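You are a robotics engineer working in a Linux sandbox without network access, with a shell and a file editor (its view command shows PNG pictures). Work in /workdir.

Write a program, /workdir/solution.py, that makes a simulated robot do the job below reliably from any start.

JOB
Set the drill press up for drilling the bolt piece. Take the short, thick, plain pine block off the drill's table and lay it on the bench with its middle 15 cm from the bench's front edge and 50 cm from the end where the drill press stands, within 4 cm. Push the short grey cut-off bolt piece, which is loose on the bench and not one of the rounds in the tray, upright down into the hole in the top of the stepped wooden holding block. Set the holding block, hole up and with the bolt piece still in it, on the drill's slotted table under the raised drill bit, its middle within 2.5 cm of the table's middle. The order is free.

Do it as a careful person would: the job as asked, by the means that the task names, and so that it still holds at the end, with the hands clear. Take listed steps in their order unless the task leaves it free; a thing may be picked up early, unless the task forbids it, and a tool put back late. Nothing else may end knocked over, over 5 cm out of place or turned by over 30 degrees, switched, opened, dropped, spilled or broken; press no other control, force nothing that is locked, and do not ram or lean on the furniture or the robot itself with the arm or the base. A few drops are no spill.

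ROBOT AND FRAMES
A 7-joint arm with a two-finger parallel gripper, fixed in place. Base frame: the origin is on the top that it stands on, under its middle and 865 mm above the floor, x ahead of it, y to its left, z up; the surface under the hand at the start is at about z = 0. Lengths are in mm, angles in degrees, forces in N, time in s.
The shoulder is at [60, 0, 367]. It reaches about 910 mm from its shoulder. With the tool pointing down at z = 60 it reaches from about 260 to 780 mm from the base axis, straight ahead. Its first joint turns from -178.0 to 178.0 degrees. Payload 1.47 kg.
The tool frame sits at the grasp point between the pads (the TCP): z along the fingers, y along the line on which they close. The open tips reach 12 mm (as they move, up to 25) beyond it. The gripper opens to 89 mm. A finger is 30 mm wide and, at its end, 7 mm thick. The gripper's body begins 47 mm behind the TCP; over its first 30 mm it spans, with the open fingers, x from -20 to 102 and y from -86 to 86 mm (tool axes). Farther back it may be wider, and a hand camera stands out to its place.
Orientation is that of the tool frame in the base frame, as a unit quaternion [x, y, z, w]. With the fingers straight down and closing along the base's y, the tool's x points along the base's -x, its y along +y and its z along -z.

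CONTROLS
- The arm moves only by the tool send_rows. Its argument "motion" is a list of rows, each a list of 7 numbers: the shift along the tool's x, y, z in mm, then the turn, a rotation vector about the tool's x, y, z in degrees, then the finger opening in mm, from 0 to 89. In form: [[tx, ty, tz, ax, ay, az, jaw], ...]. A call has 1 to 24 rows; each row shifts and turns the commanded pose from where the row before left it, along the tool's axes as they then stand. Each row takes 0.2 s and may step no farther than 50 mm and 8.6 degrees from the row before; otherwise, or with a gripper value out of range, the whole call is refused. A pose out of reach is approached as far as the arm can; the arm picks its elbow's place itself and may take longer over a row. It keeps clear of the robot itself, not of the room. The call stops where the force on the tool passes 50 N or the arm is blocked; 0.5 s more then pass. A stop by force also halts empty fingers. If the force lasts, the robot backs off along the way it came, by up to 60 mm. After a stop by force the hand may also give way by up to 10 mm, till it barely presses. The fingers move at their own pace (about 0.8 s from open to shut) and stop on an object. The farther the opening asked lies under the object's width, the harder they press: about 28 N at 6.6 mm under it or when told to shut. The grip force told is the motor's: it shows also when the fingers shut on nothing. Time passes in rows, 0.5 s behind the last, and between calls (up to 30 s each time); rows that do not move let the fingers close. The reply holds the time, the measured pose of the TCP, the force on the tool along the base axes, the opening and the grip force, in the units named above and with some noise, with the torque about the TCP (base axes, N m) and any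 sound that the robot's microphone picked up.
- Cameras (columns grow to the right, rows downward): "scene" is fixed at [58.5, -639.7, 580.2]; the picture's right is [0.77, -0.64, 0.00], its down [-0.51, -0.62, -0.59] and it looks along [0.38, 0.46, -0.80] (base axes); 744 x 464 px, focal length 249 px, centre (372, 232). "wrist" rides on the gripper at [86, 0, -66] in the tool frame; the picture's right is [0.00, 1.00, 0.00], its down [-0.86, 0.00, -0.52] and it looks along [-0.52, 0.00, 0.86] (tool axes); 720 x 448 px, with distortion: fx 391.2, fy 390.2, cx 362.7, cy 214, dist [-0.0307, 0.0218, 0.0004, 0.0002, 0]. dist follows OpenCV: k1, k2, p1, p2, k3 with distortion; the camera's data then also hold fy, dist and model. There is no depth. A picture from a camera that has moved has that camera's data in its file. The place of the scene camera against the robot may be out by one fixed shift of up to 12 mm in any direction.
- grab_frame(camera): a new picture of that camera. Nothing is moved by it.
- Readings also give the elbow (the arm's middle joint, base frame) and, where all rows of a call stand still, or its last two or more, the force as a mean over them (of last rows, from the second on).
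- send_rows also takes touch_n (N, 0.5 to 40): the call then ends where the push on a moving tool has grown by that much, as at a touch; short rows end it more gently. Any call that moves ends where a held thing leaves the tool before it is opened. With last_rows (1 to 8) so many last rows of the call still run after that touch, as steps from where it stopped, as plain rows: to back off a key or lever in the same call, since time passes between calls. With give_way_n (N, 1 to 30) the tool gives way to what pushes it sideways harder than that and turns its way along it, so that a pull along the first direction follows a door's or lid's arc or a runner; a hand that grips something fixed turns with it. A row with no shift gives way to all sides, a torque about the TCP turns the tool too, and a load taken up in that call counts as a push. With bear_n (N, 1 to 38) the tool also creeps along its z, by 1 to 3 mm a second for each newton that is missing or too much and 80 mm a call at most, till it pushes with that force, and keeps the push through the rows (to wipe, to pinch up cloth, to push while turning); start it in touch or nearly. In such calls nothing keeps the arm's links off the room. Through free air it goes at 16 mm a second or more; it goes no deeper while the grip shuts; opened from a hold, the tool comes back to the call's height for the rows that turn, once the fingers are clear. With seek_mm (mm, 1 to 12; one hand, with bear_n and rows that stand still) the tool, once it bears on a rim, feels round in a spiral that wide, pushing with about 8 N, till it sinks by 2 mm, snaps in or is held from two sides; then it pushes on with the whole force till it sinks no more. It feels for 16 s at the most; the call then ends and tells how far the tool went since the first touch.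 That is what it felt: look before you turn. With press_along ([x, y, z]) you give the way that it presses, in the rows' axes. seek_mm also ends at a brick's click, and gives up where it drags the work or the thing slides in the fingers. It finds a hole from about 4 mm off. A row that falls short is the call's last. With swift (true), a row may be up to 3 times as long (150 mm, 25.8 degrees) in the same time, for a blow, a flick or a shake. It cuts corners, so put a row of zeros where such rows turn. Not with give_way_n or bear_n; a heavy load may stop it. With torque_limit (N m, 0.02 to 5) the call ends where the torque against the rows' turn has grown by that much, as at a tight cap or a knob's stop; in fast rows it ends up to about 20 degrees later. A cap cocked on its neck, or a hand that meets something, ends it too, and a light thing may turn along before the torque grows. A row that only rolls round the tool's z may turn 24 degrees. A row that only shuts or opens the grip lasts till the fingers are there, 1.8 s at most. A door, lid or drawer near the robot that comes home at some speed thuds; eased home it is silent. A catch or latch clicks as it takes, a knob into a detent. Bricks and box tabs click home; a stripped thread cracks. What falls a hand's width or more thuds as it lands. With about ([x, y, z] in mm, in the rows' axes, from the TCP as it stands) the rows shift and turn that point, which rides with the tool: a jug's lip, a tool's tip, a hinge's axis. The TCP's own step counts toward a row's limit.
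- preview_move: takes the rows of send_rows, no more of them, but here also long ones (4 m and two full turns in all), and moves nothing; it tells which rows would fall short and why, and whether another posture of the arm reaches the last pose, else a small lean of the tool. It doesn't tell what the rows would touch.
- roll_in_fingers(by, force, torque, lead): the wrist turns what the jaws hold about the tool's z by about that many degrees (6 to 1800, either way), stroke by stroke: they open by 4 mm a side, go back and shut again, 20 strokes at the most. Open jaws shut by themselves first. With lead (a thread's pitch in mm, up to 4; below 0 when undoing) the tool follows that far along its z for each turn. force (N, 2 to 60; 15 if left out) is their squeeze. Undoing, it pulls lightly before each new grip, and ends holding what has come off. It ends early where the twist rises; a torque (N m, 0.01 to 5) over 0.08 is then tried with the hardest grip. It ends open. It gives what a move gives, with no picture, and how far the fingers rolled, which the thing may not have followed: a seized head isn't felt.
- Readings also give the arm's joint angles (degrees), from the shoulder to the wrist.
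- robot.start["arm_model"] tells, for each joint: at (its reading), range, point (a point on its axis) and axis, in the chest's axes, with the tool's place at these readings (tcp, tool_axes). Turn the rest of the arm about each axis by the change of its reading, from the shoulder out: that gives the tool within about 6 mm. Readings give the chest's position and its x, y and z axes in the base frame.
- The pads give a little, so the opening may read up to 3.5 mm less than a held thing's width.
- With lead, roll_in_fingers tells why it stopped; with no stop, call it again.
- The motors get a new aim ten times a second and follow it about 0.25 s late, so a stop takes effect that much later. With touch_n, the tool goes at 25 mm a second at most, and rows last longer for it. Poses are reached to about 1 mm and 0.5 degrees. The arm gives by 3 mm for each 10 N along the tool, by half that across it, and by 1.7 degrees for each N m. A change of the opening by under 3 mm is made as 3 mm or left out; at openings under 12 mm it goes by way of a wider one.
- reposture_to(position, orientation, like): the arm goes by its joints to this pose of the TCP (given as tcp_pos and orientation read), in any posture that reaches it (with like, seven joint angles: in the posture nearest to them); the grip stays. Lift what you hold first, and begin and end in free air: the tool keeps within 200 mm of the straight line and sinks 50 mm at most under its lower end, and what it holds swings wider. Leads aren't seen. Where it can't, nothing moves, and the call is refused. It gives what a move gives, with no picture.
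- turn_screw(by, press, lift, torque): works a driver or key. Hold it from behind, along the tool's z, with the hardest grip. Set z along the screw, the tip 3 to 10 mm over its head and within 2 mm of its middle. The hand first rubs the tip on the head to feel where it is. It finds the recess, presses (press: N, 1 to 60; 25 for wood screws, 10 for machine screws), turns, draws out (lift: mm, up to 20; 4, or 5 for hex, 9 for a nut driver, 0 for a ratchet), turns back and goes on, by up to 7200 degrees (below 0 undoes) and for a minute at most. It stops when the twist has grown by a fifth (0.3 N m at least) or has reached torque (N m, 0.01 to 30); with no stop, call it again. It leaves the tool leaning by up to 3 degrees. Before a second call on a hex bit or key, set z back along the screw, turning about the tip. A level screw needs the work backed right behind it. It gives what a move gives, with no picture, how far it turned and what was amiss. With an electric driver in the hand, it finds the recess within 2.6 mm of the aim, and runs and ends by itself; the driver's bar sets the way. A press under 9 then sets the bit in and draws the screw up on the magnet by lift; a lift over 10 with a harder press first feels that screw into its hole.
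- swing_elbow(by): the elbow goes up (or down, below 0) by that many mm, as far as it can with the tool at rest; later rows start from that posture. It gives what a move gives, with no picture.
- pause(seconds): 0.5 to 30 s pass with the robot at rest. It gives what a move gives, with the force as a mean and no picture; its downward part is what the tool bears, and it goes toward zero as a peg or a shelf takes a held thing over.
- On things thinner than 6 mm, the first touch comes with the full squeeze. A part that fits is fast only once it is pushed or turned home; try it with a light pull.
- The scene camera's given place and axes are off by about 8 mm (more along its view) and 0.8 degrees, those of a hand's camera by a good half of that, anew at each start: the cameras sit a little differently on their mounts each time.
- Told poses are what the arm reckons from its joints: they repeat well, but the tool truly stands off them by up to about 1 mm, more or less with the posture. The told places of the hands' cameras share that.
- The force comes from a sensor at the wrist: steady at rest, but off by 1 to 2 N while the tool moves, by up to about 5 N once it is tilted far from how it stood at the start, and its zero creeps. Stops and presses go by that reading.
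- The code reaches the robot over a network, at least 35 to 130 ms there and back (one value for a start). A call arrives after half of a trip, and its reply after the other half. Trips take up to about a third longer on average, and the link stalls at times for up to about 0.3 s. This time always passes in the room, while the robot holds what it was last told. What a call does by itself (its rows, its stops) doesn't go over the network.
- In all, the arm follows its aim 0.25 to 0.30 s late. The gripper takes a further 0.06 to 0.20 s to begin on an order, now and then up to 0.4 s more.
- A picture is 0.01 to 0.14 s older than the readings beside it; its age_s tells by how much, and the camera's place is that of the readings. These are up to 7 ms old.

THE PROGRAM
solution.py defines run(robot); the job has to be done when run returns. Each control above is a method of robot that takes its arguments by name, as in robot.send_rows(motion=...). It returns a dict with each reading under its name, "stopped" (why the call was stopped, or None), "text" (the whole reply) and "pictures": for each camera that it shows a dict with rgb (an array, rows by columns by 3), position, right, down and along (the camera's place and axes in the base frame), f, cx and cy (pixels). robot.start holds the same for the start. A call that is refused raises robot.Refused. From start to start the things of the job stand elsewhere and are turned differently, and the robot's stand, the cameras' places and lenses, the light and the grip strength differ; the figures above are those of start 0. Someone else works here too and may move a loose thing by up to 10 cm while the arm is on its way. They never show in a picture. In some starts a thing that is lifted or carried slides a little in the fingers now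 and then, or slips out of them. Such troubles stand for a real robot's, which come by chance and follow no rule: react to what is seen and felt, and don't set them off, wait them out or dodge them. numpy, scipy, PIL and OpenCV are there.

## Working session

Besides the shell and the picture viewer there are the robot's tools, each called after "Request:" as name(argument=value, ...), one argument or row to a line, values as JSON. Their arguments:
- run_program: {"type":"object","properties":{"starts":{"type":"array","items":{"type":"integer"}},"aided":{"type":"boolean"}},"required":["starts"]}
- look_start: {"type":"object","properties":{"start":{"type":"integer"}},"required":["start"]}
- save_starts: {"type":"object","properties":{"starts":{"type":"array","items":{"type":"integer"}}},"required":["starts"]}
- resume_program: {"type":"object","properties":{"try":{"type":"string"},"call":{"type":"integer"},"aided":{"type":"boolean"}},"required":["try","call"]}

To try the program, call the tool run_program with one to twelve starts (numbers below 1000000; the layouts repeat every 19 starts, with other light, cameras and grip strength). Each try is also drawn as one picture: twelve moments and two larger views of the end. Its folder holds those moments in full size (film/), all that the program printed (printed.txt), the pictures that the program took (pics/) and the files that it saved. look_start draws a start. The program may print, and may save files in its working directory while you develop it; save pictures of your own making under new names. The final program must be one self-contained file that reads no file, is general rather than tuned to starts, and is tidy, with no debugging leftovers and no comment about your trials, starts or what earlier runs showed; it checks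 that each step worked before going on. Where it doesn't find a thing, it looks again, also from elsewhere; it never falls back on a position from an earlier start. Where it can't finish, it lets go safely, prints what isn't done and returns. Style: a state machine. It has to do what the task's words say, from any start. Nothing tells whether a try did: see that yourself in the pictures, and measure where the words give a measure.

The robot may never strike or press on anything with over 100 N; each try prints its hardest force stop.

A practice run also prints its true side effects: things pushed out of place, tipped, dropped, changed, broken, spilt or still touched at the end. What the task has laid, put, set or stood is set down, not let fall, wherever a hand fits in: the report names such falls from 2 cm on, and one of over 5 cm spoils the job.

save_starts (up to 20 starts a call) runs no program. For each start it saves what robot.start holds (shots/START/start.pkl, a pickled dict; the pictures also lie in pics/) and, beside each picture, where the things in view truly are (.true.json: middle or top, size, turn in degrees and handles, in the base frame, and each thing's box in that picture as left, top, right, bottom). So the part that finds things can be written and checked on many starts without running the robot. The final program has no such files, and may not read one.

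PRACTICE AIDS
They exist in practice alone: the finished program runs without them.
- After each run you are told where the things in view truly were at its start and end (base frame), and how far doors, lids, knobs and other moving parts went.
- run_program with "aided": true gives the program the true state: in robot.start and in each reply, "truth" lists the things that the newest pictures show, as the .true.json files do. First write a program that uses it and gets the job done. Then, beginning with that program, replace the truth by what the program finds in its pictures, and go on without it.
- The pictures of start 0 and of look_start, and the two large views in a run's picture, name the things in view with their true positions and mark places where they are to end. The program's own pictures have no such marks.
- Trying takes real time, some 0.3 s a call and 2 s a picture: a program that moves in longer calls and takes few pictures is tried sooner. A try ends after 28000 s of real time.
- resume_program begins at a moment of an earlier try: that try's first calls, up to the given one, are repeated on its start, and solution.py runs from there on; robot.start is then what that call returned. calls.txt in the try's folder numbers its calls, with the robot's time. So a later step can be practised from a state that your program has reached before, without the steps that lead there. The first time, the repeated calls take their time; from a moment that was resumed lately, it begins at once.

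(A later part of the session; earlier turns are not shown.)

```bash
cd /workdir; cat src/job.py
```

```text
THE_BOLT, THE_PINE, THE_BLOCK = "bolt piece", "pine block", "holding block"
PINE_GOAL = (-500, 150)    # in the bench's frame
INSERTION_TILT = 15.0
ROOMY = 14.0               # the clearance from which the arm may move briskly
ASLANT = (5, 57, -5, 65)
TWISTS = (0, 25, -25, 50, -50, 75, -75, 100, -100, 125, -125, 150, -150)
SIDESTEPS = ((0, 0), (-50, 0), (-110, 0), (0, -110), (70, 0), (-140, -80))
BLOCK_GRIPS = [(57, 5, 28), (61, 2, 29), (53, 12, 29), (57, 14, 30), (65, 2, 32)]
TABLE_GRIPS = [(57, 6), (62, 2), (57, 14), (66, 6), (62, 18), (70, 10), (70, 22), (75, 24)]
BLOCK_RIGHTINGS = [(57, 8, 24), (-33, 8, 24)]
BOLT_RIGHTINGS = [(58, -1.5, 13.7), (54, -1.5, 13.1)]
# The place looked at in the bench's frame, the hand's twist and lean, and the camera's distance.
SURVEY_VIEWS = (((-120, 450, 100), 0, 60, 430), ((-320, 450, 0), 0, 35, 340), ((-310, 300, 0), 80, 0, 360),
                ((-290, 250, 0), 0, 50, 280), ((-310, 250, 0), -80, 0, 360), ((-400, 180, 0), 0, 15, 380),
                ((-530, 330, 0), 0, 15, 400))
GOALS = {THE_BOLT: "the bolt piece is not in the holding block's hole",
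         THE_PINE: "the pine block does not lie at its place on the bench",
         THE_BLOCK: "the holding block does not stand on the middle of the drill's table"}


class Transfer:
    """A planned move of a thing: the poses at which it is gripped and let go, and the state that follows the grip.

    Fingers that stand askew to the thing turn it by that much as they close.
    """

    def __init__(self, name, width, grip, goal, then, skew=0):
        self.name, self.width, self.grip, self.goal, self.then = name, width, grip, goal, then
        self.skew, self.setbacks = skew, 0
        self.opening = opening(width + abs(skew))

    def grips_like(self, other):
        return np.linalg.norm(self.grip.to_base(50 * np.eye(3)) - other.grip.to_base(50 * np.eye(3)), axis=1).max() < 4


def opening(width):
    return min(width + 22, 89)


def on_table(place):
    return place[2] > TABLE_HEIGHT - 10


def hover(pose):
    """The pose from which a grip is approached."""
    return pose.moved(20 * UP - 60 * pose.out if on_table(pose.tcp) else 45 * UP)


class Job:
    """The state machine: each state is a method that returns the next state."""

    def __init__(self, robot):
        self.arm = Arm(robot)
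        self.bearing = self.arm.kinematics.bearing
        self.colours = self.bench = self.table = self.room = self.top_grain = self.transfer = self.last_state = None
        self.done, self.last_seen, self.failed, self.visits = set(), {}, [], collections.Counter()
        self.slipped = set()
        self.fallen = set()    # those that slipped and have not been set down since

    def run(self):
        state = self.survey
        while state and self.visits["recover"] < 40:
            self.visits[state.__name__] += 1
            try:
                state = state()
            except Setback as setback:
                print(f"{state.__name__}: {setback}")
                state, self.last_state = self.recover, state

    # ---- getting about

    def clearance(self, pose, gap=None, ignore=None):
        points = hand_points(self.arm.gap if gap is None else gap)
        if self.arm.load:
            points = np.concatenate([points, self.arm.load.points])
        return self.room.clearance(pose.to_base(points), ignore)

    def feasible(self, poses, gap=None, ignore=None, margin=3.0):
        return (all(abs(wrap(p.az - self.bearing(p.tcp))) < 160 for p in poses)
                and all(self.clearance(p, gap, ignore) >= margin for p in poses)
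                and all(self.arm.kinematics.solve(p, 3) is not None for p in poses))

    def waypoints(self, start, goal):
        """Poses that a way may lead through: near its two ends and round its middle."""
        arm, poses = self.arm, []
        for end, other in ((start, goal), (goal, start)):
            rises = {0, 25, 70, round(other.tcp[2] - end.tcp[2] + 5)}
            steps = [u * self.bench.u + v * self.bench.v for u, v in SIDESTEPS]
            poses += [end.moved(rise * UP + step) for rise in rises for step in steps if rise or step.any()]
            poses += [Pose(end.tcp + 60 * UP, end.az, lean) for lean in (0, 30) if not arm.load]
        half = arm.between(start, goal, 0.5)
        poses += [Pose(half.tcp + 30 * UP + out * heading(self.bearing(half.tcp)), az, half.lean)
                  for out in (-80, 80, 160) for az in (start.az, half.az, goal.az)]
        if arm.load:
            aside = heading(azimuth(goal.tcp - start.tcp) + 90)
            poses += [half.moved(20 * UP + reach * aside) for reach in (-150, -80, 80, 150)]
        return poses

    def tolls(self, poses):
        """The cost of the straight way between any two poses; a load is best carried low and over bare bench."""
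        arm = self.arm
        places, angles = [p.tcp for p in poses], [(arm.facing(p), p.lean) for p in poses]
        tolls = cdist(places, places) + cdist(angles, angles, "cityblock")
        if arm.load:
            ends = np.array([p.to_base(arm.load.middle) for p in poses])
            tracks = np.linspace(ends[:, None], ends[None], 16)
            over_clutter, high = self.room.beside_clutter(tracks) < 50, ramp(self.room.fall(tracks), 45, 100)
            tolls *= 1 + np.mean(3 * over_clutter + 4 * high, axis=0)
        return tolls + 20

    def leg(self, a, from_joints, b, to_joints, least):
        """The moves along the straight way between two poses, without joints where it is narrow; None if barred."""
        arm, room = self.arm, np.inf
        if abs(arm.turn(a, b)) + abs(b.lean - a.lean) > 22:
            least = ROOMY
        for share in np.linspace(0, 1, int(arm.span(a, b) / 12) + 2):
            room = min(room, self.clearance(arm.between(a, b, share)))
            if room < least:
                return None
        if room < ROOMY:
            return [(b, None)]
        return arm.swings(a, from_joints, b, to_joints, min(room / 2, 20 if arm.load else 50))

    def route(self, start, goal):
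        """The moves of the cheapest way; its legs are checked one by one, and it is chosen anew after each."""
        least = min(5.0, self.clearance(start) - 2, self.clearance(goal) - 2)
        poses = [start, goal] + [pose for pose in self.waypoints(start, goal) if self.clearance(pose) >= least]
        tolls, joints, legs = self.tolls(poses), {0: self.arm.joints}, {}
        while True:
            _, onward = dijkstra(tolls.T, indices=1, return_predecessors=True)
            a, moves = 0, []
            while (a, onward[a]) in legs:
                a, moves = onward[a], moves + legs[a, onward[a]]
            if a == 1:
                return moves
            b = onward[a]
            if b < 0:
                raise Setback("there is no clear way")
            if b not in joints:
                joints[b] = self.arm.kinematics.solve(poses[b])
            if joints[b] is None:
                tolls[:, b] = np.inf
                continue
            leg = legs[a, b] = self.leg(poses[a], joints[a], poses[b], joints[b], least)
            tolls[a, b] *= np.inf if leg is None else 3 if leg[0][1] is None else 1

    def go(self, goal):
        """Goes to a pose: briskly where there is room, and elsewhere slowly enough to stop at a touch."""
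        for pose, joints in self.route(self.arm.pose, goal):
            if joints is None:
                self.arm.glide(pose, 10.0, 12)
            else:
                self.arm.swing(pose, joints)

    def view_of(self, target, distance, leans=(31, 20, 42, 10, 55, 0), az=None):
        """Takes a picture of a place, from straight above if the arm can."""
        options = sorted(itertools.product(leans, TWISTS[:9]), key=lambda c: 10 * leans.index(c[0]) + abs(c[1]))
        for lean, twist in options:
            pose = self.arm.aimed_at(target, (self.bearing(target) if az is None else az) + twist, lean, distance)
            in_sight = on_table(target) or self.room.shows(pose.to_base(self.arm.eye), target)
            if in_sight and self.feasible([pose], 89, margin=20):
                self.go(pose)
                if not self.arm.load:
                    self.arm.open(89)
                return self.arm.look()
        return None

    def views_of_table(self):
        views = [self.view_of(self.table + 16 * UP, 270, leans, self.bench.yaw + side)
                 for side, leans in ((35, (66, 60)), (5, (60, 56, 68)))]
        if not any(views):
            raise Setback("the drill's table cannot be looked at")
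        return [view for view in views if view]

    def search(self, name):
        """Pictures of the bench: where the thing was last, then everywhere within reach."""
        places = [self.bench.place(u, v) for u, v in ((-300, 180), (-300, 480), (-540, 200), (-520, 480), (-130, 150))]
        for place in ([at(self.last_seen[name], 0)] if name in self.last_seen else []) + places:
            view = self.view_of(place, 330)
            if view is not None:
                yield view, place

    def note(self, name, thing):
        self.room.things[name], self.last_seen[name] = thing, thing.middle
        return thing

    def on_bench(self, place):
        u, v, _ = self.bench.local(place)
        return -700 < u < 0 < v < 680

    def back_off(self):
        """Takes the empty hand out from among things, if that gives it more room."""
        pose = self.arm.pose
        if self.clearance(pose) < min(40, self.clearance(hover(pose))):
            self.arm.feel(hover(pose), 10.0, 12)

    def next_search(self):
        """The state that looks for the next thing to be dealt with; the holding block's turn comes last."""
        searches = [state for name, state in ((THE_BOLT, self.find_bolt), (THE_PINE, self.find_pine))
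                    if name not in self.done]
        if not searches and THE_BLOCK not in self.done:
            searches = [self.find_block]
        return next((state for state in searches if self.visits[state.__name__] < 14), None)

    # ---- finding the way round

    def survey(self):
        """Finds the bench, calibrates the camera on its grain, then finds the drill's table and the loose things."""
        arm, views, bench = self.arm, [], None
        shoulder = arm.kinematics.points[0]
        arm.open(89)
        for az in (-45, 0, -90, 45, 90, -135, 135):
            if bench is None or len(views) < 2:
                pose = Pose(at(shoulder, 420) + 440 * heading(az), az, 50)
                arm.swing(pose, arm.kinematics.solve(pose))
                views.append(arm.look())
                bench = find_bench(views, Colours(views))
        if bench is None:
            raise Setback("the bench's corner is not in view")
        for place, twist, lean, distance in SURVEY_VIEWS:
            target = bench.place(*place)
            poses = (arm.aimed_at(target, self.bearing(target) + twist, lean + more, distance)
                     for more in (0, -8, 8, -16, 16, -24))
            pose = next((p for p in poses if arm.kinematics.solve(p) is not None), None)
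            if pose:
                arm.swing(pose, arm.kinematics.solve(pose))
                views.append(arm.look())
        self.colours = colours = Colours(views)
        for _ in range(2):
            arm.mount, matches, misfit = calibrate(views, bench.place(-330, 300), colours.warmth, arm.mount)
        self.bench = find_bench(views, colours) or bench
        self.table, fit = find_table(views, self.bench)
        if matches < 60 or misfit > 1.0 or fit < 0.38:
            raise Setback("the pictures of the bench and the drill's table do not agree")
        self.room = Room(self.bench, self.table, shoulder)
        block = best_of(self.fit([view], BLOCK, self.bench.place(-330, 300), 330) for view in views[-6:])
        if block.score > 0.55:
            self.note(THE_BLOCK, block)
        places = [spot.place(BOLT_CAP) for view in views for spot in grey_spots(view, colours) if spot.alone]
        places = [place for place in places if self.on_bench(place)]
        if places:
            most_seen = max(places, key=lambda p: sum(apart(p, q) < 6 for q in places))
            self.note(THE_BOLT, Sighting(BOLT, at(most_seen, 0), 0))
        self.room.map_clutter(views, colours)
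        return self.next_search()

    def fit(self, views, shape, near, reach, yaw=None):
        """Fits the outline of either block to the colours that tell it from what it stands on."""
        colours = self.colours
        woods = {BLOCK: [colours.deal], BLOCK_ON_SIDE: [colours.flank, colours.pine]}.get(shape, [colours.pine])
        woods = [colours.bright] if on_table(near) else woods
        thing = best_of(fit_shape(views, wood, shape, near, reach, yaw) for wood in woods)
        thing.score *= self.on_bench(thing.middle)
        return thing

    def fit_block(self, views, near, reach):
        upright, tipped = (self.fit(views, shape, near, reach) for shape in (BLOCK, BLOCK_ON_SIDE))
        least = 0.5 if THE_BLOCK in self.slipped else 0.7
        return tipped if tipped.score > max(upright.score + 0.12, least) else upright

    def fit_pine(self, views, near, reach):
        return best_of(self.fit(views, shape, near, reach) for shape in (PINE, PINE_ON_EDGE, PINE_ON_END))

    def examine(self, name, thing, view, fit):
        """Settles by a second picture, from a step aside, which way up a block is and whether it lies on something."""
        across = np.copysign(110, (thing.middle - view.eye) @ self.bench.v) * self.bench.v
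        second = self.view_of(thing.middle + across, 330) or self.view_of(thing.middle - across, 330)
        if second is None:
            return thing
        outline = Box(thing.middle, thing.yaw, thing.shape.size).points()
        floors = range(0, 49, 8) if name in self.fallen and self.room.distance(outline, name) < 10 else [0]
        return best_of(fit([view, second], at(thing.middle, floor), 56) for floor in floors)

    def locate_block(self):
        """Finds the holding block anew; returns it and the pictures that show it."""
        last = self.last_seen.get(THE_BLOCK, UP)
        if on_table(last):
            views = self.views_of_table()
            block = self.fit(views, BLOCK, self.table, 100)
            if block.score > 0.45:
                return self.note(THE_BLOCK, block), views
        for view, place in self.search(THE_BLOCK):
            block = self.fit_block([view], place, 260)
            if block.score > 0.4 and apart(block.middle, place) > 50:
                view = self.view_of(block.middle, 330) or view
                block = self.fit_block([view], block.middle, 120)
            if block.score > 0.35 and (THE_BLOCK in self.fallen or block.shape is not BLOCK):
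                block = self.examine(THE_BLOCK, block, view, self.fit_block)
            if block.score > (0.42 if apart(block.middle, last) < 70 else 0.55):
                return self.note(THE_BLOCK, block), [view]
        raise Setback("the holding block is not to be seen")
< truncated lines 294-407 >
...n goals:
                    yield Transfer(name, width, grip, Pose(place, az, lean - 90 * np.sign(lean), sole), self.put_down)

    def block_aside(self):
        """Transfers that make room by moving the holding block to a handier place."""
        if THE_BLOCK not in self.done:
            grips = [(lean, 0, 26) for lean in (0, 15, 30, 45)] + BLOCK_GRIPS
            yield from self.asides(THE_BLOCK, grips)

    def pick_up(self):
        """Grips the thing, after last looks at it wherever it stands out in the hand's shadow."""
        arm, t = self.arm, self.transfer
        shape = self.room.things[t.name].shape
        stands_out = shape in (BOLT, BOLT_LYING, BLOCK) or on_table(t.grip.tcp)
        arm.open(t.opening)
        self.go(hover(t.grip))
        grip = t.grip.moved(self.sight_again(t.name)) if stands_out else t.grip
        arm.glide(hover(grip))
        if shape is BOLT_LYING:
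            arm.glide(grip.moved(4 * UP), 5.0, 8)
            arm.feel(grip.moved(-5 * UP), 0.7, 3)
            arm.glide(arm.pose.moved(2 * UP), 1.0)
        else:
            arm.glide(grip, 5.0, 8)
        if stands_out and t.name != THE_BOLT:
            self.sight_again(t.name)
        self.room.things[t.name].yaw += t.skew
        arm.grasp(t.name, self.room.things[t.name], t.width)
        del self.room.things[t.name]
        if not on_table(grip.tcp):
            arm.glide(hover(grip), 10.0)
        elif t.name == THE_PINE:
            arm.glide(grip.moved(10 * UP), 5.0)
        return t.then

    def lower(self, depth, force=8):
        """Lowers the load until it rests."""
        if not self.arm.feel(self.arm.pose.moved(-depth * UP), 2.0, force):
            raise Setback("nothing was felt under the load")

    def release(self):
        arm, load = self.arm, self.arm.load
        self.last_seen[load.name] = arm.pose.to_base(load.middle)
        self.fallen.discard(load.name)
        arm.open(opening(load.width))
        self.back_off()

    def put_down(self):
        goal = self.transfer.goal
        self.go(hover(goal))
        if not self.arm.feel(goal.moved(8 * UP), 5.0, 6):
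            self.lower(25)
        self.release()
        return self.next_search()

    def put_back(self):
        """Gives up a grip that does not serve, by setting the thing down where it was."""
        self.failed.append(self.transfer)
        self.transfer.goal = self.transfer.grip
        return self.put_down()

    def recover(self):
        """After a setback: goes on with what is in the hand, or frees the hand and looks for the thing again."""
        if self.room is None:
            return self.survey if self.visits["survey"] < 3 else None
        if self.arm.load:
            self.transfer.setbacks += 1
            if self.transfer.setbacks < 4:
                return self.transfer.then
            return self.put_back if self.transfer.setbacks < 6 else None
        if self.arm.dropped:
            name, place = self.arm.dropped
            self.last_seen[name], self.arm.dropped = place, None
            self.slipped.add(name)
            self.fallen.add(name)
        elif self.last_state == self.pick_up:
            self.failed.append(self.transfer)
        if self.arm.jaw == 0:
            self.arm.open(opening(self.arm.gap))
        if self.clearance(self.arm.pose) < 60:
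            self.back_off()
        return self.next_search()

    # ---- the bolt piece

    def support(self, place):
        """The height of what lies under a place: one of the holding block's steps, or the bench."""
        steps = boxes_of(self.room.things[THE_BLOCK]) if THE_BLOCK in self.room.things else []
        return max([2 * box.half[2] for box in steps if box.distance(at(place, 1)) < 0] + [0.0])

    def spot_near(self, view, place, reach):
        spots = [s for level in (0.4, 0.55) for s in grey_spots(view, self.colours, place[2], level)]
        return next((s for s in spots if apart(s.place(place[2]), place) < reach), None)

    def inspect(self, place):
        """Looks at a grey spot from two sides; returns the bolt piece if shape and height are its own."""
        above = self.view_of(place, 190)
        first = above and self.spot_near(above, place, 16)
        standing = first and first.length < min(11, 1.45 * first.width)
        lying = first and 22 < first.length < 34 and first.width < 9.5 and self.room.beside_clutter([place])[0] > 0
        leans = [lean for lean in ASLANT if abs(lean - self.arm.pose.lean) > 20]
        aslant = (standing or lying) and self.view_of(place, 190, leans)
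        second = aslant and self.spot_near(aslant, first.place(place[2]), 16)
        if not second:
            return None
        height = min(np.arange(-5, 80, 0.5), key=lambda z: apart(first.place(z), second.place(z)))
        floor = self.support(first.place(height))
        if standing and abs(height - floor - BOLT_CAP) < 6:
            return Sighting(BOLT, at(first.place(height), floor), 0)
        return first.as_lying_bolt(floor) if lying and height - floor < 18 else None

    def locate_bolt(self):
        for view, place in self.search(THE_BOLT):
            spots = [s.place(15) for s in grey_spots(view, self.colours)
                     if s.alone or self.room.beside_clutter([s.place(15)])[0] > 3]
            spots += [s.place(z + 8) for *_, z in BLOCK.faces[:2] for s in grey_spots(view, self.colours, z, 0.55)
                      if self.support(s.place(z + 8)) == z]
            for spot in sorted(filter(self.on_bench, spots), key=lambda p: apart(p, place))[:3]:
                bolt = self.inspect(spot)
                if bolt:
                    return self.note(THE_BOLT, bolt)
        raise Setback("the bolt piece is not to be seen")

    def find_bolt(self):
        block, views = self.locate_block()
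        if block.middle[2] > 0 or block.shape is not BLOCK:
            return self.choose(self.rightings(THE_BLOCK, BLOCK, BLOCK_RIGHTINGS))
        if self.visits["insert_bolt"] and self.last_state != self.press_bolt and self.bolt_in_hole(block, views):
            return self.press_bolt
        bolt = self.locate_bolt()
        if bolt.shape is BOLT:
            return self.choose(self.insertions(bolt))
        grips = [(lean, back, 1.2 + abs(lean) / 4) for lean in (0, 15, -15, 30) for back in (-lean / 3, 10, -10)]
        return self.choose(self.rightings(THE_BOLT, BOLT, BOLT_RIGHTINGS), self.asides(THE_BOLT, grips))

    def insertion_azimuth(self, hole, lean):
        for twist in TWISTS:
            az = self.bearing(hole) + twist
            poses = [Pose(hole + rise * UP, az, lean + tilt, (0, 0, 25))
                     for tilt, rise in ((0, 22), (INSERTION_TILT, 32))]
            if self.feasible(poses, 20, THE_BLOCK, 8):
                return az
        return None

    def insertions(self, bolt):
        """Grips on the top of the standing bolt piece that leave its shank free and also suit the hole."""
        hole = at(self.room.things[THE_BLOCK].middle, BLOCK_HEIGHT)
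        for lean in (0, 10, -10, 20, -20, 30, -30, 38, 45):
            if self.insertion_azimuth(hole, lean) is not None:
                for twist in TWISTS:
                    tips = bolt.middle + (16 - abs(lean) / 15) * UP
                    grip = Pose(tips, self.bearing(bolt.middle) + twist, lean, (-lean / 3.2, 0, 25))
                    in_sight = self.room.shows(hover(grip).to_base(self.arm.eye), bolt.middle)
                    if in_sight and self.clearance(grip, 32, THE_BOLT) > 7:
                        yield Transfer(THE_BOLT, BOLT_WIDTH, grip, None, self.insert_bolt)

    def insert_bolt(self):
        """Dips the edge of the tilted bolt piece into the hole, draws it to the hole's wall and rights it there."""
        arm, foot, lean = self.arm, self.arm.load.middle * (1, 0, 1), self.arm.load.lean
        attempt = self.transfer.setbacks
        block = self.locate_block()[0] if attempt else self.room.things[THE_BLOCK]
        hole = at(block.middle, BLOCK_HEIGHT)
        az = self.insertion_azimuth(hole, lean)
        if az is None:
            raise Setback("the hole is out of reach with this grip")
        out, aside, shank = heading(az), heading(az + 90), -UP @ Pose(hole, az, lean).axes
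        self.go(Pose(hole - 18 * out + 27 * UP, az, lean + INSERTION_TILT, foot))
        for reach, offset in ((18, 10 * UP - 13 * out), (5, 7 * UP + 4 * out)):
            hole = find_hole(arm.look(), self.colours, hole, reach)
            if hole is None:
                raise Setback("the hole is not where the holding block was")
            arm.glide(Pose(hole + offset + 2 * attempt * UP, az, lean + INSERTION_TILT, foot), 4.0, 6)
        for _ in range(3):
            error = (hole - arm.pose.to_base(foot)) @ aside + (0, 0, 1, -1)[attempt]
            if abs(error) > 0.35:
                arm.rows([np.r_[error * aside @ arm.tool, 0, 0, 0]])
        if arm.feel(arm.pose.moved(-20 * UP), 1.0, 2):
            slid = arm.pose.to_base(foot)[2] - BLOCK_HEIGHT
            foot = foot + (slid * shank if slid > 2.5 else 0)
        arm.rows([np.r_[-0.7 * out @ arm.tool, 0, 0, 0]] * 11, bear_n=3, press_along=(-UP @ arm.tool).tolist())
        arm.rows([(0, 0, 0, 0, -INSERTION_TILT / 8, 0)] * 8 + [np.zeros(6)] * 3,
                 bear_n=3, about=foot.tolist(), press_along=shank.tolist())
        place = arm.pose.to_base(foot)
        if place[2] > BLOCK_HEIGHT - 10:
            arm.feel(arm.pose.moved((BLOCK_HEIGHT - 11 - place[2]) * UP), 1.0, 8)
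            place = arm.pose.to_base(foot)
        if place[2] > BLOCK_HEIGHT - 5:
            arm.glide(arm.pose.moved(25 * UP), 4.0)
            raise Setback("the bolt piece did not go into the hole")
        self.last_seen[THE_BOLT] = place
        arm.open(18)
        arm.glide(arm.pose.moved(25 * UP), 5.0)
        return self.press_bolt

    def press_bolt(self):
        """Pushes the bolt piece home with the shut fingers, then checks it by its height and by sight."""
        arm, top = self.arm, at(self.last_seen[THE_BOLT], SEATED_HEIGHT)
        arm.open(0)
        azimuths = [arm.pose.az] + [self.bearing(top) + twist for twist in TWISTS]
        for az, lean in itertools.product(azimuths, (0, 10, 20, 30)):
            tip = (-12 if lean else 0, 0, 25)
            pose = Pose(top + 27 * UP, az, lean, tip)
            if self.feasible([pose, pose.moved(-27 * UP)], ignore=THE_BLOCK):
                break
        self.go(pose)
        for force in (10, 38):
            arm.feel(pose.moved(-40 * UP), 1.8, force)
            home = arm.pose.to_base(tip)[2] < SEATED_HEIGHT + 1.5
            if home:
                break
        arm.glide(pose.moved(10 * UP), 8.0)
        if not (home and self.bolt_in_hole(*self.locate_block())):
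            raise Setback("the bolt piece is not home in the hole")
        self.done.add(THE_BOLT)
        return self.next_search()

    def bolt_in_hole(self, block, views):
        """Whether the bolt piece's round top shows in the middle of the holding block."""
        seat = block.middle + (SEATED_HEIGHT - 1) * UP
        tops = [find_bolt_top(view, self.colours, seat, 10) for view in views if block.shape is BLOCK]
        spots = [top is not None and self.spot_near(view, top, 12) for view, top in zip(views, tops)]
        tops = [top for top, spot in zip(tops, spots) if top is not None and not (spot and spot.length > 20)]
        if tops:
            self.last_seen[THE_BOLT] = tops[-1]
        return bool(tops)

    # ---- the two blocks

    def find_pine(self):
        if THE_BLOCK not in self.room.things:
            self.locate_block()
        (pine, view), goal = self.locate_pine(), self.bench.place(*PINE_GOAL)
        if self.top_grain is None:
            self.top_grain = grain(view, pine)
        elif not on_table(pine.middle) and (THE_PINE in self.slipped or pine.shape is not PINE):
            self.tell_top(pine)
        if pine.shape is PINE and apart(pine.middle, goal) < 28 and THE_PINE not in self.fallen:
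            self.done.add(THE_PINE)
            return self.next_search()
        height = pine.shape.size[2] / 2
        if on_table(pine.middle):
            grips = [(lean, back, height + 2) for lean, back in TABLE_GRIPS]
        else:
            grips = [(lean, 0, height + more) for more in (0, 6, 11) for lean in (0, 15, 30, 45, 57)]
        if pine.shape is PINE:
            places = [goal] + [goal + r * heading(a) for r in (11, 22) for a in range(0, 360, 45)]
            goals = self.free_places(THE_PINE, PINE, places, self.bench.yaw + np.array([90, 110, 70, 130, 45, 0]), 10)
            direct = self.moves(THE_PINE, grips, goals, self.put_down)
        else:
            direct = self.rightings(THE_PINE, PINE, [(57, 0, height), (-33, 2, height)])
        return self.choose(direct, self.asides(THE_PINE, grips))

    def find_block(self):
        block, views = self.locate_block()
        if not self.bolt_in_hole(block, views):
            self.done.discard(THE_BOLT)
            raise Setback("the bolt piece does not show upright in the hole")
        if on_table(block.middle) and apart(block.middle, self.table) < 14 and THE_BLOCK not in self.fallen:
            self.done.add(THE_BLOCK)
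            self.done.discard(THE_PINE)
            return self.find_pine
        goals = [(self.table, self.bench.yaw + turn) for turn in (0, 8, -8, 16)]
        return self.choose(self.moves(THE_BLOCK, BLOCK_GRIPS, goals, self.set_on_table))

    def set_on_table(self):
        """Brings the holding block in from the front, feels for the table short of the bit, and slips it under."""
        arm, goal = self.arm, self.transfer.goal
        short = goal.moved((24 + 6 * self.transfer.setbacks) * UP - 55 * goal.out)
        if not on_table(arm.tcp):
            self.go(short.moved(-150 * self.bench.v))
            arm.glide(short, 15.0)
        elif apart(arm.tcp, goal.tcp) > 65:
            self.go(short)
        self.lower(50, 10)
        rest = arm.tcp[2]
        for _ in range(2):
            if arm.tcp[2] < rest + 3:
                arm.glide(arm.pose.moved((rest + 4 - arm.tcp[2]) * UP), 2.0)
        arm.feel(goal.moved((arm.tcp[2] - goal.tcp[2]) * UP), 3.0, 6)
        self.lower(15, 6)
        self.release()
        return self.find_block

    # ---- the end

    def let_go(self):
        """Sets down whatever is still held, and takes the hand away from it."""
        if self.arm.load:
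            self.lower(self.arm.tcp[2])
            self.release()

    def report(self):
        if THE_BLOCK in self.fallen:
            self.done.discard(THE_BOLT)
        undone = [text for name, text in GOALS.items() if name not in self.done]
        print("Not done: " + "; ".join(undone) if undone else "The drill press is set up.")


def run(robot):
    job = Job(robot)
    for step in (job.run, job.let_go):
        try:
            step()
        except (Setback, robot.Refused) as trouble:
            print(f"stopped: {trouble}")
    job.report()
```

```bash
cd /workdir; ./build.sh; cmp solution.py solution_024.py && echo restored; sed -n 292,410p src/job.py
```

```text
1520 solution.py
restored
                return self.note(THE_BLOCK, block), [view]
        raise Setback("the holding block is not to be seen")

    def locate_pine(self):
        """Finds the pine block anew; returns it and a picture that shows it."""
        if on_table(self.last_seen.get(THE_PINE, self.table)):
            views = self.views_of_table()
            pine = self.fit_pine(views, self.table, 90)
            if pine.score > 0.6:
                return self.note(THE_PINE, pine), views[0]
        for view, place in self.search(THE_PINE):
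            pine = self.fit_pine([view], place, 260)
            if pine.score > 0.5:
                pine = self.examine(THE_PINE, pine, view, self.fit_pine)
            if pine.score > 0.6:
                return self.note(THE_PINE, pine), view
        raise Setback("the pine block is not to be seen")

    def tell_top(self, pine):
        """Tells by the grain where the face of the tumbled pine block is that was on top at first."""
        if pine.shape is PINE:
            view = self.view_of(pine.middle, 260)
            if view and likeness(grain(view, pine), self.top_grain) < 0.7:
                pine.shape = PINE_UPSIDE_DOWN
        else:
            az = min(pine.yaw + 90, pine.yaw - 90, key=lambda side: abs(wrap(side - self.bearing(pine.middle))))
            pine.yaw, view = az - 90, self.view_of(pine.middle + 20 * UP, 220, (-15, -5, 5), az)
            if view and likeness(grain(view, pine), self.top_grain) < 0.7:
                pine.yaw += 180

    def sight_again(self, name):
        """Checks from close by that a thing is still where it was, and takes its place more exactly."""
        thing, view = self.room.things[name], self.arm.look()
        if name == THE_BOLT:
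            seen = match_bolt(view, self.colours, thing, 14)
        else:
            seen = self.fit([view], thing.shape, thing.middle, 110, thing.yaw)
        if seen.score < 0.35:
            raise Setback(f"the {name} is no longer where it was")
        self.note(name, seen)
        if apart(seen.middle, thing.middle) > 4 + thing.shape.size[1] / 6 or abs(seen.yaw - thing.yaw) > 7:
            raise Setback(f"the {name} has moved")
        return seen.middle - thing.middle

    # ---- picking up and putting down

    def choose(self, *options):
        """Settles on the first transfer that the arm can reach and has room for, and whose grip has not just failed."""
        for t in itertools.chain(*options, self.block_aside()):
            poses = ([t.goal, hover(t.goal)] if t.goal else []) + [t.grip, hover(t.grip)]
            if not any(map(t.grips_like, self.failed)) and self.feasible(poses, opening(t.width), t.name):
                self.transfer = t
                return self.pick_up
        self.failed = []
        raise Setback("there is no room for a grip")

    def free_places(self, name, shape, places, yaws, margin):
        """Those of the places and turns at which a thing would lie well on the bench and clear of the others."""
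        for place, yaw in itertools.product(places, yaws):
            outline = Box(place, yaw, shape.size).points()
            local = self.bench.local(outline)
            if self.room.distance(outline, name) > margin and local[:, 0].max() < -10 and local[:, 1].min() > 10:
                yield place, yaw

    def handy_places(self, name, shape, turn, reach):
        """Places and their bearings, free for a shape so turned from the bearing; first roomy ones at this reach."""
        shoulder = self.arm.kinematics.points[0]
        places = [self.bench.place(u, v) for u in range(-520, -100, 30) for v in range(110, 400, 30)]
        places = [p for p in places if apart(p, self.bench.place(*PINE_GOAL)) > 0.7 * shape.size[0]]
        places.sort(key=lambda p: abs(apart(p, shoulder) - reach) - min(self.room.beside_clutter([p])[0], 130))
        free = [p for p in places if any(self.free_places(name, shape, [p], [self.bearing(p) + turn], 25))]
        return [(p, self.bearing(p)) for p in free[:40]]

    def moves(self, name, grips, goals, then):
        """Transfers to any of the goals (place, turn).

        A grip is given by the hand's lean, how far the finger tips stop short of the thing's middle, and their height.
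        """
        thing, goals = self.room.things[name], list(goals)
        outward = self.bearing(thing.middle) - thing.yaw
        turns = sorted((0, 180, 90, 270), key=lambda t: (t % 180, abs(wrap(t - outward))))
        for skew, turn, (lean, back, height) in itertools.product((0, 12, -12, 24, -24), turns, grips):
            width = thing.shape.width(turn)

            def pose(middle, az):
                return Pose(middle - back * heading(az) + height * UP, az, lean, (0, 0, tip_reach(width)))

            grip = pose(thing.middle, thing.yaw + turn + skew)
            if width + abs(skew) < 78 and self.feasible([grip, hover(grip)], opening(width + abs(skew))):
                ends = range(turn % thing.shape.period, 360, thing.shape.period)
                for (place, yaw), end in itertools.product(goals, ends):
                    yield Transfer(name, width, grip, pose(place, yaw + end), then, skew)

    def asides(self, name, grips):
        """Transfers that take a thing to where a leaning hand has room, unless it is at the best such place already."""
        thing, goals = self.room.things[name], []
        turn = 180 - max(thing.shape.tops, default=0)
        for place, bearing in self.handy_places(name, thing.shape, turn, 580):
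            yaw = bearing + turn
            if apart(thing.middle, place) + abs(wrap(thing.yaw - yaw, thing.shape.period)) < 20:
                break
            if self.feasible([Pose(place + 14 * UP, bearing, 58, (0, 0, 25))], 70, name):
                goals.append((place, yaw))
        yield from self.moves(name, grips, goals, self.put_down)

    def rightings(self, name, upright, grips):
        """Transfers that turn a tipped thing up again by a quarter turn of the hand; grips are as for moves."""
        thing = self.room.things[name]
        goals = self.handy_places(name, upright, 90 if upright.size[0] == thing.shape.size[0] else 0, 480)
        for top, (lean, back, height) in itertools.product(thing.shape.tops, grips):
            width, topward = thing.shape.width(top), heading(thing.yaw + top)
            tips = thing.middle + back * topward + height * UP
            grip = Pose(tips, azimuth(-lean * topward), lean, (0, 0, tip_reach(width)))
            sole = grip.to_tool(thing.middle + (thing.shape.size[2] * UP - upright.size[2] * topward) / 2)
            if self.feasible([grip, hover(grip)], opening(width), name):
                for place, az in goals:
                    yield Transfer(name, width, grip, Pose(place, az, lean - 90 * np.sign(lean), sole), self.put_down)

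    def block_aside(self):
```

```bash
cd /workdir; cat src/arm.py
```

```text
class Setback(Exception):
    """A step did not go as planned; the job looks again and retries."""


class Pose:
    """A tool pose with the fingers closing level: the camera side faces az, the fingers lean out that way."""

    def __init__(self, place, az, lean, point=(0, 0, 0)):
        """The pose that has this point of the tool frame at this place."""
        self.az, self.lean, self.out = float(az), float(lean), heading(az)
        sin, cos = np.sin(np.radians(lean)), np.cos(np.radians(lean))
        self.axes = np.column_stack([cos * self.out + sin * UP, heading(az - 90), sin * self.out - cos * UP])
        self.tcp = np.asarray(place, float) - self.axes @ np.asarray(point, float)

    def moved(self, shift):
        return Pose(self.tcp + shift, self.az, self.lean)

    def to_base(self, points):
        return self.tcp + np.asarray(points) @ self.axes.T

    def to_tool(self, points):
        return (np.asarray(points) - self.tcp) @ self.axes


class Kinematics:
    """The arm's joints for a pose. Its usual posture has the elbow up and the links little twisted."""

    def __init__(self, start):
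        model, chest, origin = start["arm_model"], np.array(start["chest axes"]), np.array(start["chest position"])
        self.rest = np.array(model["at"], float)
        self.points = np.array(model["point"]) @ chest + origin
        self.axes = np.array(model["axis"]) @ chest
        self.axes /= np.linalg.norm(self.axes, axis=1)[:, None]
        self.tcp, self.tool = np.array(model["tcp"]) @ chest + origin, (np.array(model["tool_axes"]) @ chest).T
        self.low, self.high = np.array(model["range"], float).T + [[3], [-3]]
        self.high[3] = 169    # folded further, the arm comes too close to itself

    def bearing(self, place):
        return azimuth(place - self.points[0])

    def forward(self, joints):
        """The TCP, the tool's axes, and a point and the axis of each joint."""
        turns = Rotation.from_rotvec(self.axes * (joints - self.rest)[:, None], degrees=True).as_matrix()
        turn, shift, points, axes = np.eye(3), np.zeros(3), [], []
        for point, axis, step in zip(self.points, self.axes, turns):
            points.append(turn @ point + shift)
            axes.append(turn @ axis)
            turn, shift = turn @ step, shift + turn @ (point - step @ point)
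        return turn @ self.tcp + shift, turn @ self.tool, np.array(points), np.array(axes)

    def settle(self, pose, joints, untwist=0.0):
        """Joint angles for a pose, near the given ones but drawn to untwisted links; None if there are none."""
        pull = untwist * np.diag([0, 0, 1.0, 0, 1.5, 0, 0])
        for _ in range(30):
            tcp, tool, points, axes = self.forward(joints)
            error = np.r_[tcp - pose.tcp, 300 * Rotation.from_matrix(tool @ pose.axes.T).as_rotvec(), pull @ joints]
            slopes = np.vstack([np.radians(np.cross(axes, tcp - points).T), np.radians(300 * axes.T), pull])
            step = -np.linalg.solve(slopes.T @ slopes + 1e-4 * np.eye(7), slopes.T @ error)
            joints = joints + step * 20 / max(20, np.abs(step).max())
            if np.abs(step).max() < 0.2:
                break
        return joints if np.linalg.norm(error[:6]) < 4 and np.all((self.low < joints) & (joints < self.high)) else None

    def solve(self, pose, spare=0):
        """The usual posture for a pose, or None if it leaves the joints fewer degrees to spare."""
        bearing = self.bearing(pose.to_base((0, 0, -250)))
        twist = wrap(pose.az - bearing)
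        aside = 0.7 * pose.lean * np.sin(np.radians(twist))
        for elbow, stoop in ((aside, 50), (0, -20)):
            joints = self.settle(pose, np.array([bearing - elbow, stoop, elbow, 120, 0, 0, -twist], float), 0.01)
            if joints is not None and self.leeway(*joints[2:6]) > spare:
                return joints
        return None

    def leeway(self, upper_twist, elbow, lower_twist, wrist):
        """How far these joints are from the bounds of the usual posture."""
        return min(82 - abs(upper_twist), elbow - 38, self.high[3] - elbow, 74 - abs(lower_twist), wrist + 91)


@functools.lru_cache(maxsize=None)
def hand_points(gap):
    """Points on the gripper, its camera and the wrist, in the tool frame."""
    tip = tip_reach(gap)
    half = [(x, gap / 2 + y, tip - back) for x in (-15, -5, 5, 15)
            for back, thick in ((0, 7), (10, 7), (20, 13), (35, 17), (50, 31)) for y in (0, thick)]
    half += itertools.product((-20, -7, 7, 20), (0, 25, 50 + 0.4 * gap), (-47, -62, -77))
    half += itertools.product((-57, 38), (0, 20, 40), (-77, -100, -123))
    half += itertools.product((-30, 0, 30), (52,), (-85, -110, -135))
    camera = (45, -75), (60, -70), (75, -64), (90, -62), (104, -62), (112, -75), (120, -88), (100, -102)
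    half += [(x, y, z) for y in (0, 12, 24) for x, z in camera]
    half += [(*(48 * heading(a)[:2]), -back) for a in range(0, 181, 45) for back in range(150, 300, 25)]
    return np.concatenate([np.array(half, float), np.array(half, float) * (1, -1, 1)])


class Box:
    """An upright box, given by the middle of its underside; its upright edges may be rounded."""

    def __init__(self, middle, yaw, size, radius=0):
        self.half, self.radius = np.asarray(size, float) / 2, radius
        self.centre = middle + self.half[2] * UP
        self.axes = np.column_stack([heading(yaw), heading(yaw + 90), UP])

    def distance(self, points):
        over = np.abs((points - self.centre) @ self.axes) - self.half
        x, y, z = over[..., 0] + self.radius, over[..., 1] + self.radius, over[..., 2]
        level = np.hypot(x.clip(0), y.clip(0)) + np.maximum(x, y).clip(None, 0) - self.radius
        return np.hypot(level.clip(0), z.clip(0)) + np.maximum(level, z).clip(None, 0)

    def points(self):
        marks = [np.linspace(-h, h, int(h / 7) + 2) for h in self.half[:2]] + [[-self.half[2], self.half[2]]]
        return self.centre + np.array(list(itertools.product(*marks))) @ self.axes.T


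def boxes_of(thing):
    x, y = heading(thing.yaw), heading(thing.yaw + 90)
    return [Box(thing.middle + ((x0 + x1) * x + (y0 + y1) * y) / 2, thing.yaw, (x1 - x0, y1 - y0, height))
            for x0, x1, y0, y1, height in thing.shape.faces]


class Room:
    """What the hand has to keep clear of: the drill press, the clutter on the bench and the job's things."""

    # Parts of the drill press from its table's middle: (u, v, underside), (length, width, height), rounding.
    DRILL = (((0, 0, -22), (164, 168, 22), 0),       # table
             ((0, 58, -135), (172, 330, 36), 20),    # foot
             ((0, 90, -60), (84, 170, 58), 30),      # table bracket
             ((0, 131, -135), (58, 58, 700), 29),    # column
             ((11, 2, 60), (10, 10, 110), 5),        # bit
             ((11, 2, 165), (42, 42, 100), 21),      # chuck
             ((0, 90, 245), (150, 330, 350), 0))     # head
    CLUTTER_HEIGHT = 24.0

    def __init__(self, bench, table, shoulder):
        self.fixed = [Box(table + bench.place(*place) - bench.corner, bench.yaw, *form) for place, *form in self.DRILL]
        self.fixed.append(Box(at(shoulder, 0), 0, (170, 170, 450)))                    # the robot's own base
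        self.fixed.append(Box(bench.place(-500, 850), bench.yaw, (2000, 300, 1000)))   # the back of the bench
        self.grid = Grid(bench.place(-400, 330), 520, 2.0)
        self.spare = np.full((self.grid.size,) * 2, 1e3, np.float32)
        self.bench, self.things = bench, {}

    def map_clutter(self, views, colours):
        """Notes whatever lies on the bench besides chips and the job's things."""
        taken, count = np.zeros((2,) + self.spare.shape)
        for view in views:
            pale = colours.paleness(view) > 0.2
            for box in (box for thing in self.things.values() for box in boxes_of(thing)):
                pale &= ~grow(view.outline(box.points()), 5)
            pale, seen = self.grid.draw(view, self.CLUTTER_HEIGHT / 2, pale, view.unhidden(4))
            taken, count = taken + pale * seen, count + seen
        local = self.bench.local(np.dstack([self.grid.xy, 0 * count]))
        clutter = (taken >= 0.4 * count) & (local[..., 0] < -25) & (local[..., 1] > 25)
        _, labels, stats, _ = cv2.connectedComponentsWithStats(np.uint8(clutter))
        clutter &= stats[labels, 4] * self.grid.step ** 2 > 200
        self.spare = cv2.distanceTransform(np.uint8(~clutter), cv2.DIST_L2, 5) * self.grid.step

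    def shows(self, eye, target):
        """Whether the drill press leaves the line of sight to a place on the bench free."""
        line = np.linspace(eye, target, 30)[:20]
        return min(box.distance(line).min() for box in self.fixed) > 12

    def beside_clutter(self, points):
        """The level distance of each point from the clutter."""
        cells = np.clip(np.round(self.grid.cell(points)).astype(int), 0, self.grid.size - 1)
        return self.spare[cells[..., 1], cells[..., 0]]

    def fall(self, points):
        """How far a thing would fall from each point."""
        over_table = self.fixed[0].distance(points * (1, 1, 0) + TABLE_HEIGHT * UP) < 1
        return points[..., 2] - TABLE_HEIGHT * (over_table & (points[..., 2] > TABLE_HEIGHT - 10))

    def distance(self, points, ignore=None):
        """The least distance of these points from anything but the named thing and the bench top."""
        boxes = self.fixed + [box for name, thing in self.things.items() if name != ignore for box in boxes_of(thing)]
        beside, over = self.beside_clutter(points), points[:, 2] - self.CLUTTER_HEIGHT
        clutter = np.where(beside > 0, np.hypot(beside, over.clip(0)), over).min()
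        return min(clutter, *(box.distance(points).min() for box in boxes))

    def clearance(self, points, ignore=None):
        """The same with the bench top, which may be skimmed."""
        return min(self.distance(points, ignore), points[:, 2].min() + 5)


class Load:
    """A thing in the grip, with points on it and the middle of its underside in the tool frame."""

    def __init__(self, name, thing, pose, width):
        self.name, self.width, self.lean = name, width, pose.lean
        self.points = pose.to_tool(np.concatenate([box.points() for box in boxes_of(thing)]))
        self.middle = pose.to_tool(thing.middle)


class Arm:
    """Moves the robot, keeps its latest readings, and notices when the load is gone."""

    def __init__(self, robot):
        self.robot, self.kinematics = robot, Kinematics(robot.start)
        self.jaw, self.load, self.dropped, self.mount = 89.0, None, None, np.zeros(6)
        self._note(robot.start)
        camera = robot.start["pictures"]["wrist"]
        self.eye = (np.asarray(camera["position"]) - self.tcp) @ self.tool
        self.gaze = np.asarray(camera["along"]) @ self.tool

    def _note(self, reply):
        self.tcp, self.tool = np.array(reply["tcp_pos"], float), Rotation.from_quat(reply["orientation"]).as_matrix()
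        self.gap, self.squeeze = reply["finger_gap"], reply["grasp_force"]
        self.joints = np.array(reply["joint angles"], float)
        lean = np.degrees(np.arctan2(self.tool[2, 0], -self.tool[2, 2]))
        self.pose = Pose(self.tcp, azimuth(self.tool[:, 1]) + 90, lean)
        return reply["stopped"]

    def _call(self, control, **arguments):
        """Runs one control and returns why it stopped, if it did."""
        stopped = self._note(control(**arguments))
        if self.load and (stopped or not self.holds(self.load.width)):
            if not self.holds(self.load.width) or "left the tool" in stopped:
                self._note(self.robot.pause(seconds=1.0))
            if not self.holds(self.load.width):
                self.dropped, self.load = (self.load.name, self.pose.to_base(self.load.middle)), None
                raise Setback(f"the {self.dropped[0]} slipped out of the fingers")
        return stopped

    def holds(self, width):
        return abs(self.gap - width) < 2.5 + 0.06 * width and self.squeeze > 4

    def rows(self, steps, **options):
        """Sends shifts and turns in the tool's axes."""
        motion = [[*map(float, step), float(self.jaw)] for step in steps]
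        for first in range(0, len(motion), 24):
            stopped = self._call(self.robot.send_rows, motion=motion[first:first + 24], **options)
            if stopped:
                return stopped
        return None

    def feel(self, pose, step, force=None):
        """Goes straight to a pose, by this many mm a row; tells whether something stopped it."""
        for _ in range(3):
            shift, turn = pose.tcp - self.tcp, Rotation.from_matrix(self.tool.T @ pose.axes).as_rotvec(degrees=True)
            count = int(max(np.linalg.norm(shift) / step, np.linalg.norm(turn) / 7)) + 1
            turned = (Rotation.from_rotvec(-turn * i / count, degrees=True) for i in range(count))
            steps = [np.r_[so_far.apply(shift @ self.tool), turn] / count for so_far in turned]
            stopped = self.rows(steps, **({"touch_n": force} if force else {}))
            if not stopped or "left the tool" not in stopped:
                break
        return bool(stopped)

    def glide(self, pose, step=25.0, force=None):
        """Goes straight to a pose that is expected to be free."""
        for _ in range(2):
            if self.feel(pose, step, force):
                raise Setback("the hand met something on its way")
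            if np.linalg.norm(self.tcp - pose.tcp) < 6:
                return
        raise Setback("the hand fell short of its place")

    def swing(self, pose, joints):
        """Goes to a pose by the joints, or by rows where that is refused."""
        try:
            stopped = self._call(self.robot.reposture_to, position=pose.tcp.tolist(), like=joints.tolist(),
                                 orientation=Rotation.from_matrix(pose.axes).as_quat().tolist())
        except self.robot.Refused:
            return self.glide(pose)
        if stopped and "left the tool" not in stopped:
            raise Setback("the arm met something on its way")
        if stopped:
            self.glide(pose)

    def facing(self, pose):
        """A pose's azimuth, counted so that the wrist can turn straight from one to another."""
        bearing = self.kinematics.bearing(pose.tcp)
        return bearing + wrap(pose.az - bearing)

    def turn(self, a, b):
        return self.facing(b) - self.facing(a)

    def span(self, a, b):
        return np.linalg.norm(b.tcp - a.tcp) + abs(self.turn(a, b)) + abs(b.lean - a.lean)

    def between(self, a, b, share):
        return Pose(a.tcp + share * (b.tcp - a.tcp), a.az + share * self.turn(a, b), a.lean + share * (b.lean - a.lean))

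    def swings(self, a, from_joints, b, to_joints, stray, splits=4):
        """Joint moves, as (pose, joints), that keep the tool level and within stray of the straight way; or None."""
        def off(share):
            tcp, tool, _, _ = self.kinematics.forward(from_joints + share * (to_joints - from_joints))
            pose = self.between(a, b, share)
            return np.linalg.norm(tcp - pose.tcp) + 120 * np.linalg.norm(tool[2] - pose.axes[2])

        if max(map(off, (0.25, 0.5, 0.75))) < stray:
            return [(b, to_joints)]
        half = self.between(a, b, 0.5)
        joints = self.kinematics.settle(half, (from_joints + to_joints) / 2) if splits else None
        first = joints is not None and self.swings(a, from_joints, half, joints, stray, splits - 1)
        second = first and self.swings(half, joints, b, to_joints, stray, splits - 1)
        return first + second if second else None

    def open(self, jaw):
        self.load, self.jaw = None, float(np.clip(jaw, 0, 89))
        if abs(self.gap - self.jaw) > 1.5:
            self.rows([np.zeros(6)])

    def grasp(self, name, thing, width):
        self.open(0)
        self.rows([np.zeros(6)])
        if not self.holds(width):
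            raise Setback(f"the fingers did not get hold of the {name}")
        self.load = Load(name, thing, self.pose, width)

    def look(self):
        self._call(self.robot.pause, seconds=0.5)
        picture = self.robot.grab_frame(camera="wrist")["pictures"]["wrist"]
        return View(picture, self.tcp, self.tool, self.gap, self.mount)

    def aimed_at(self, target, az, lean, distance):
        """The pose from which the camera has the target in the middle of its picture."""
        return Pose(target, az, lean, self.eye + distance * self.gaze)
```

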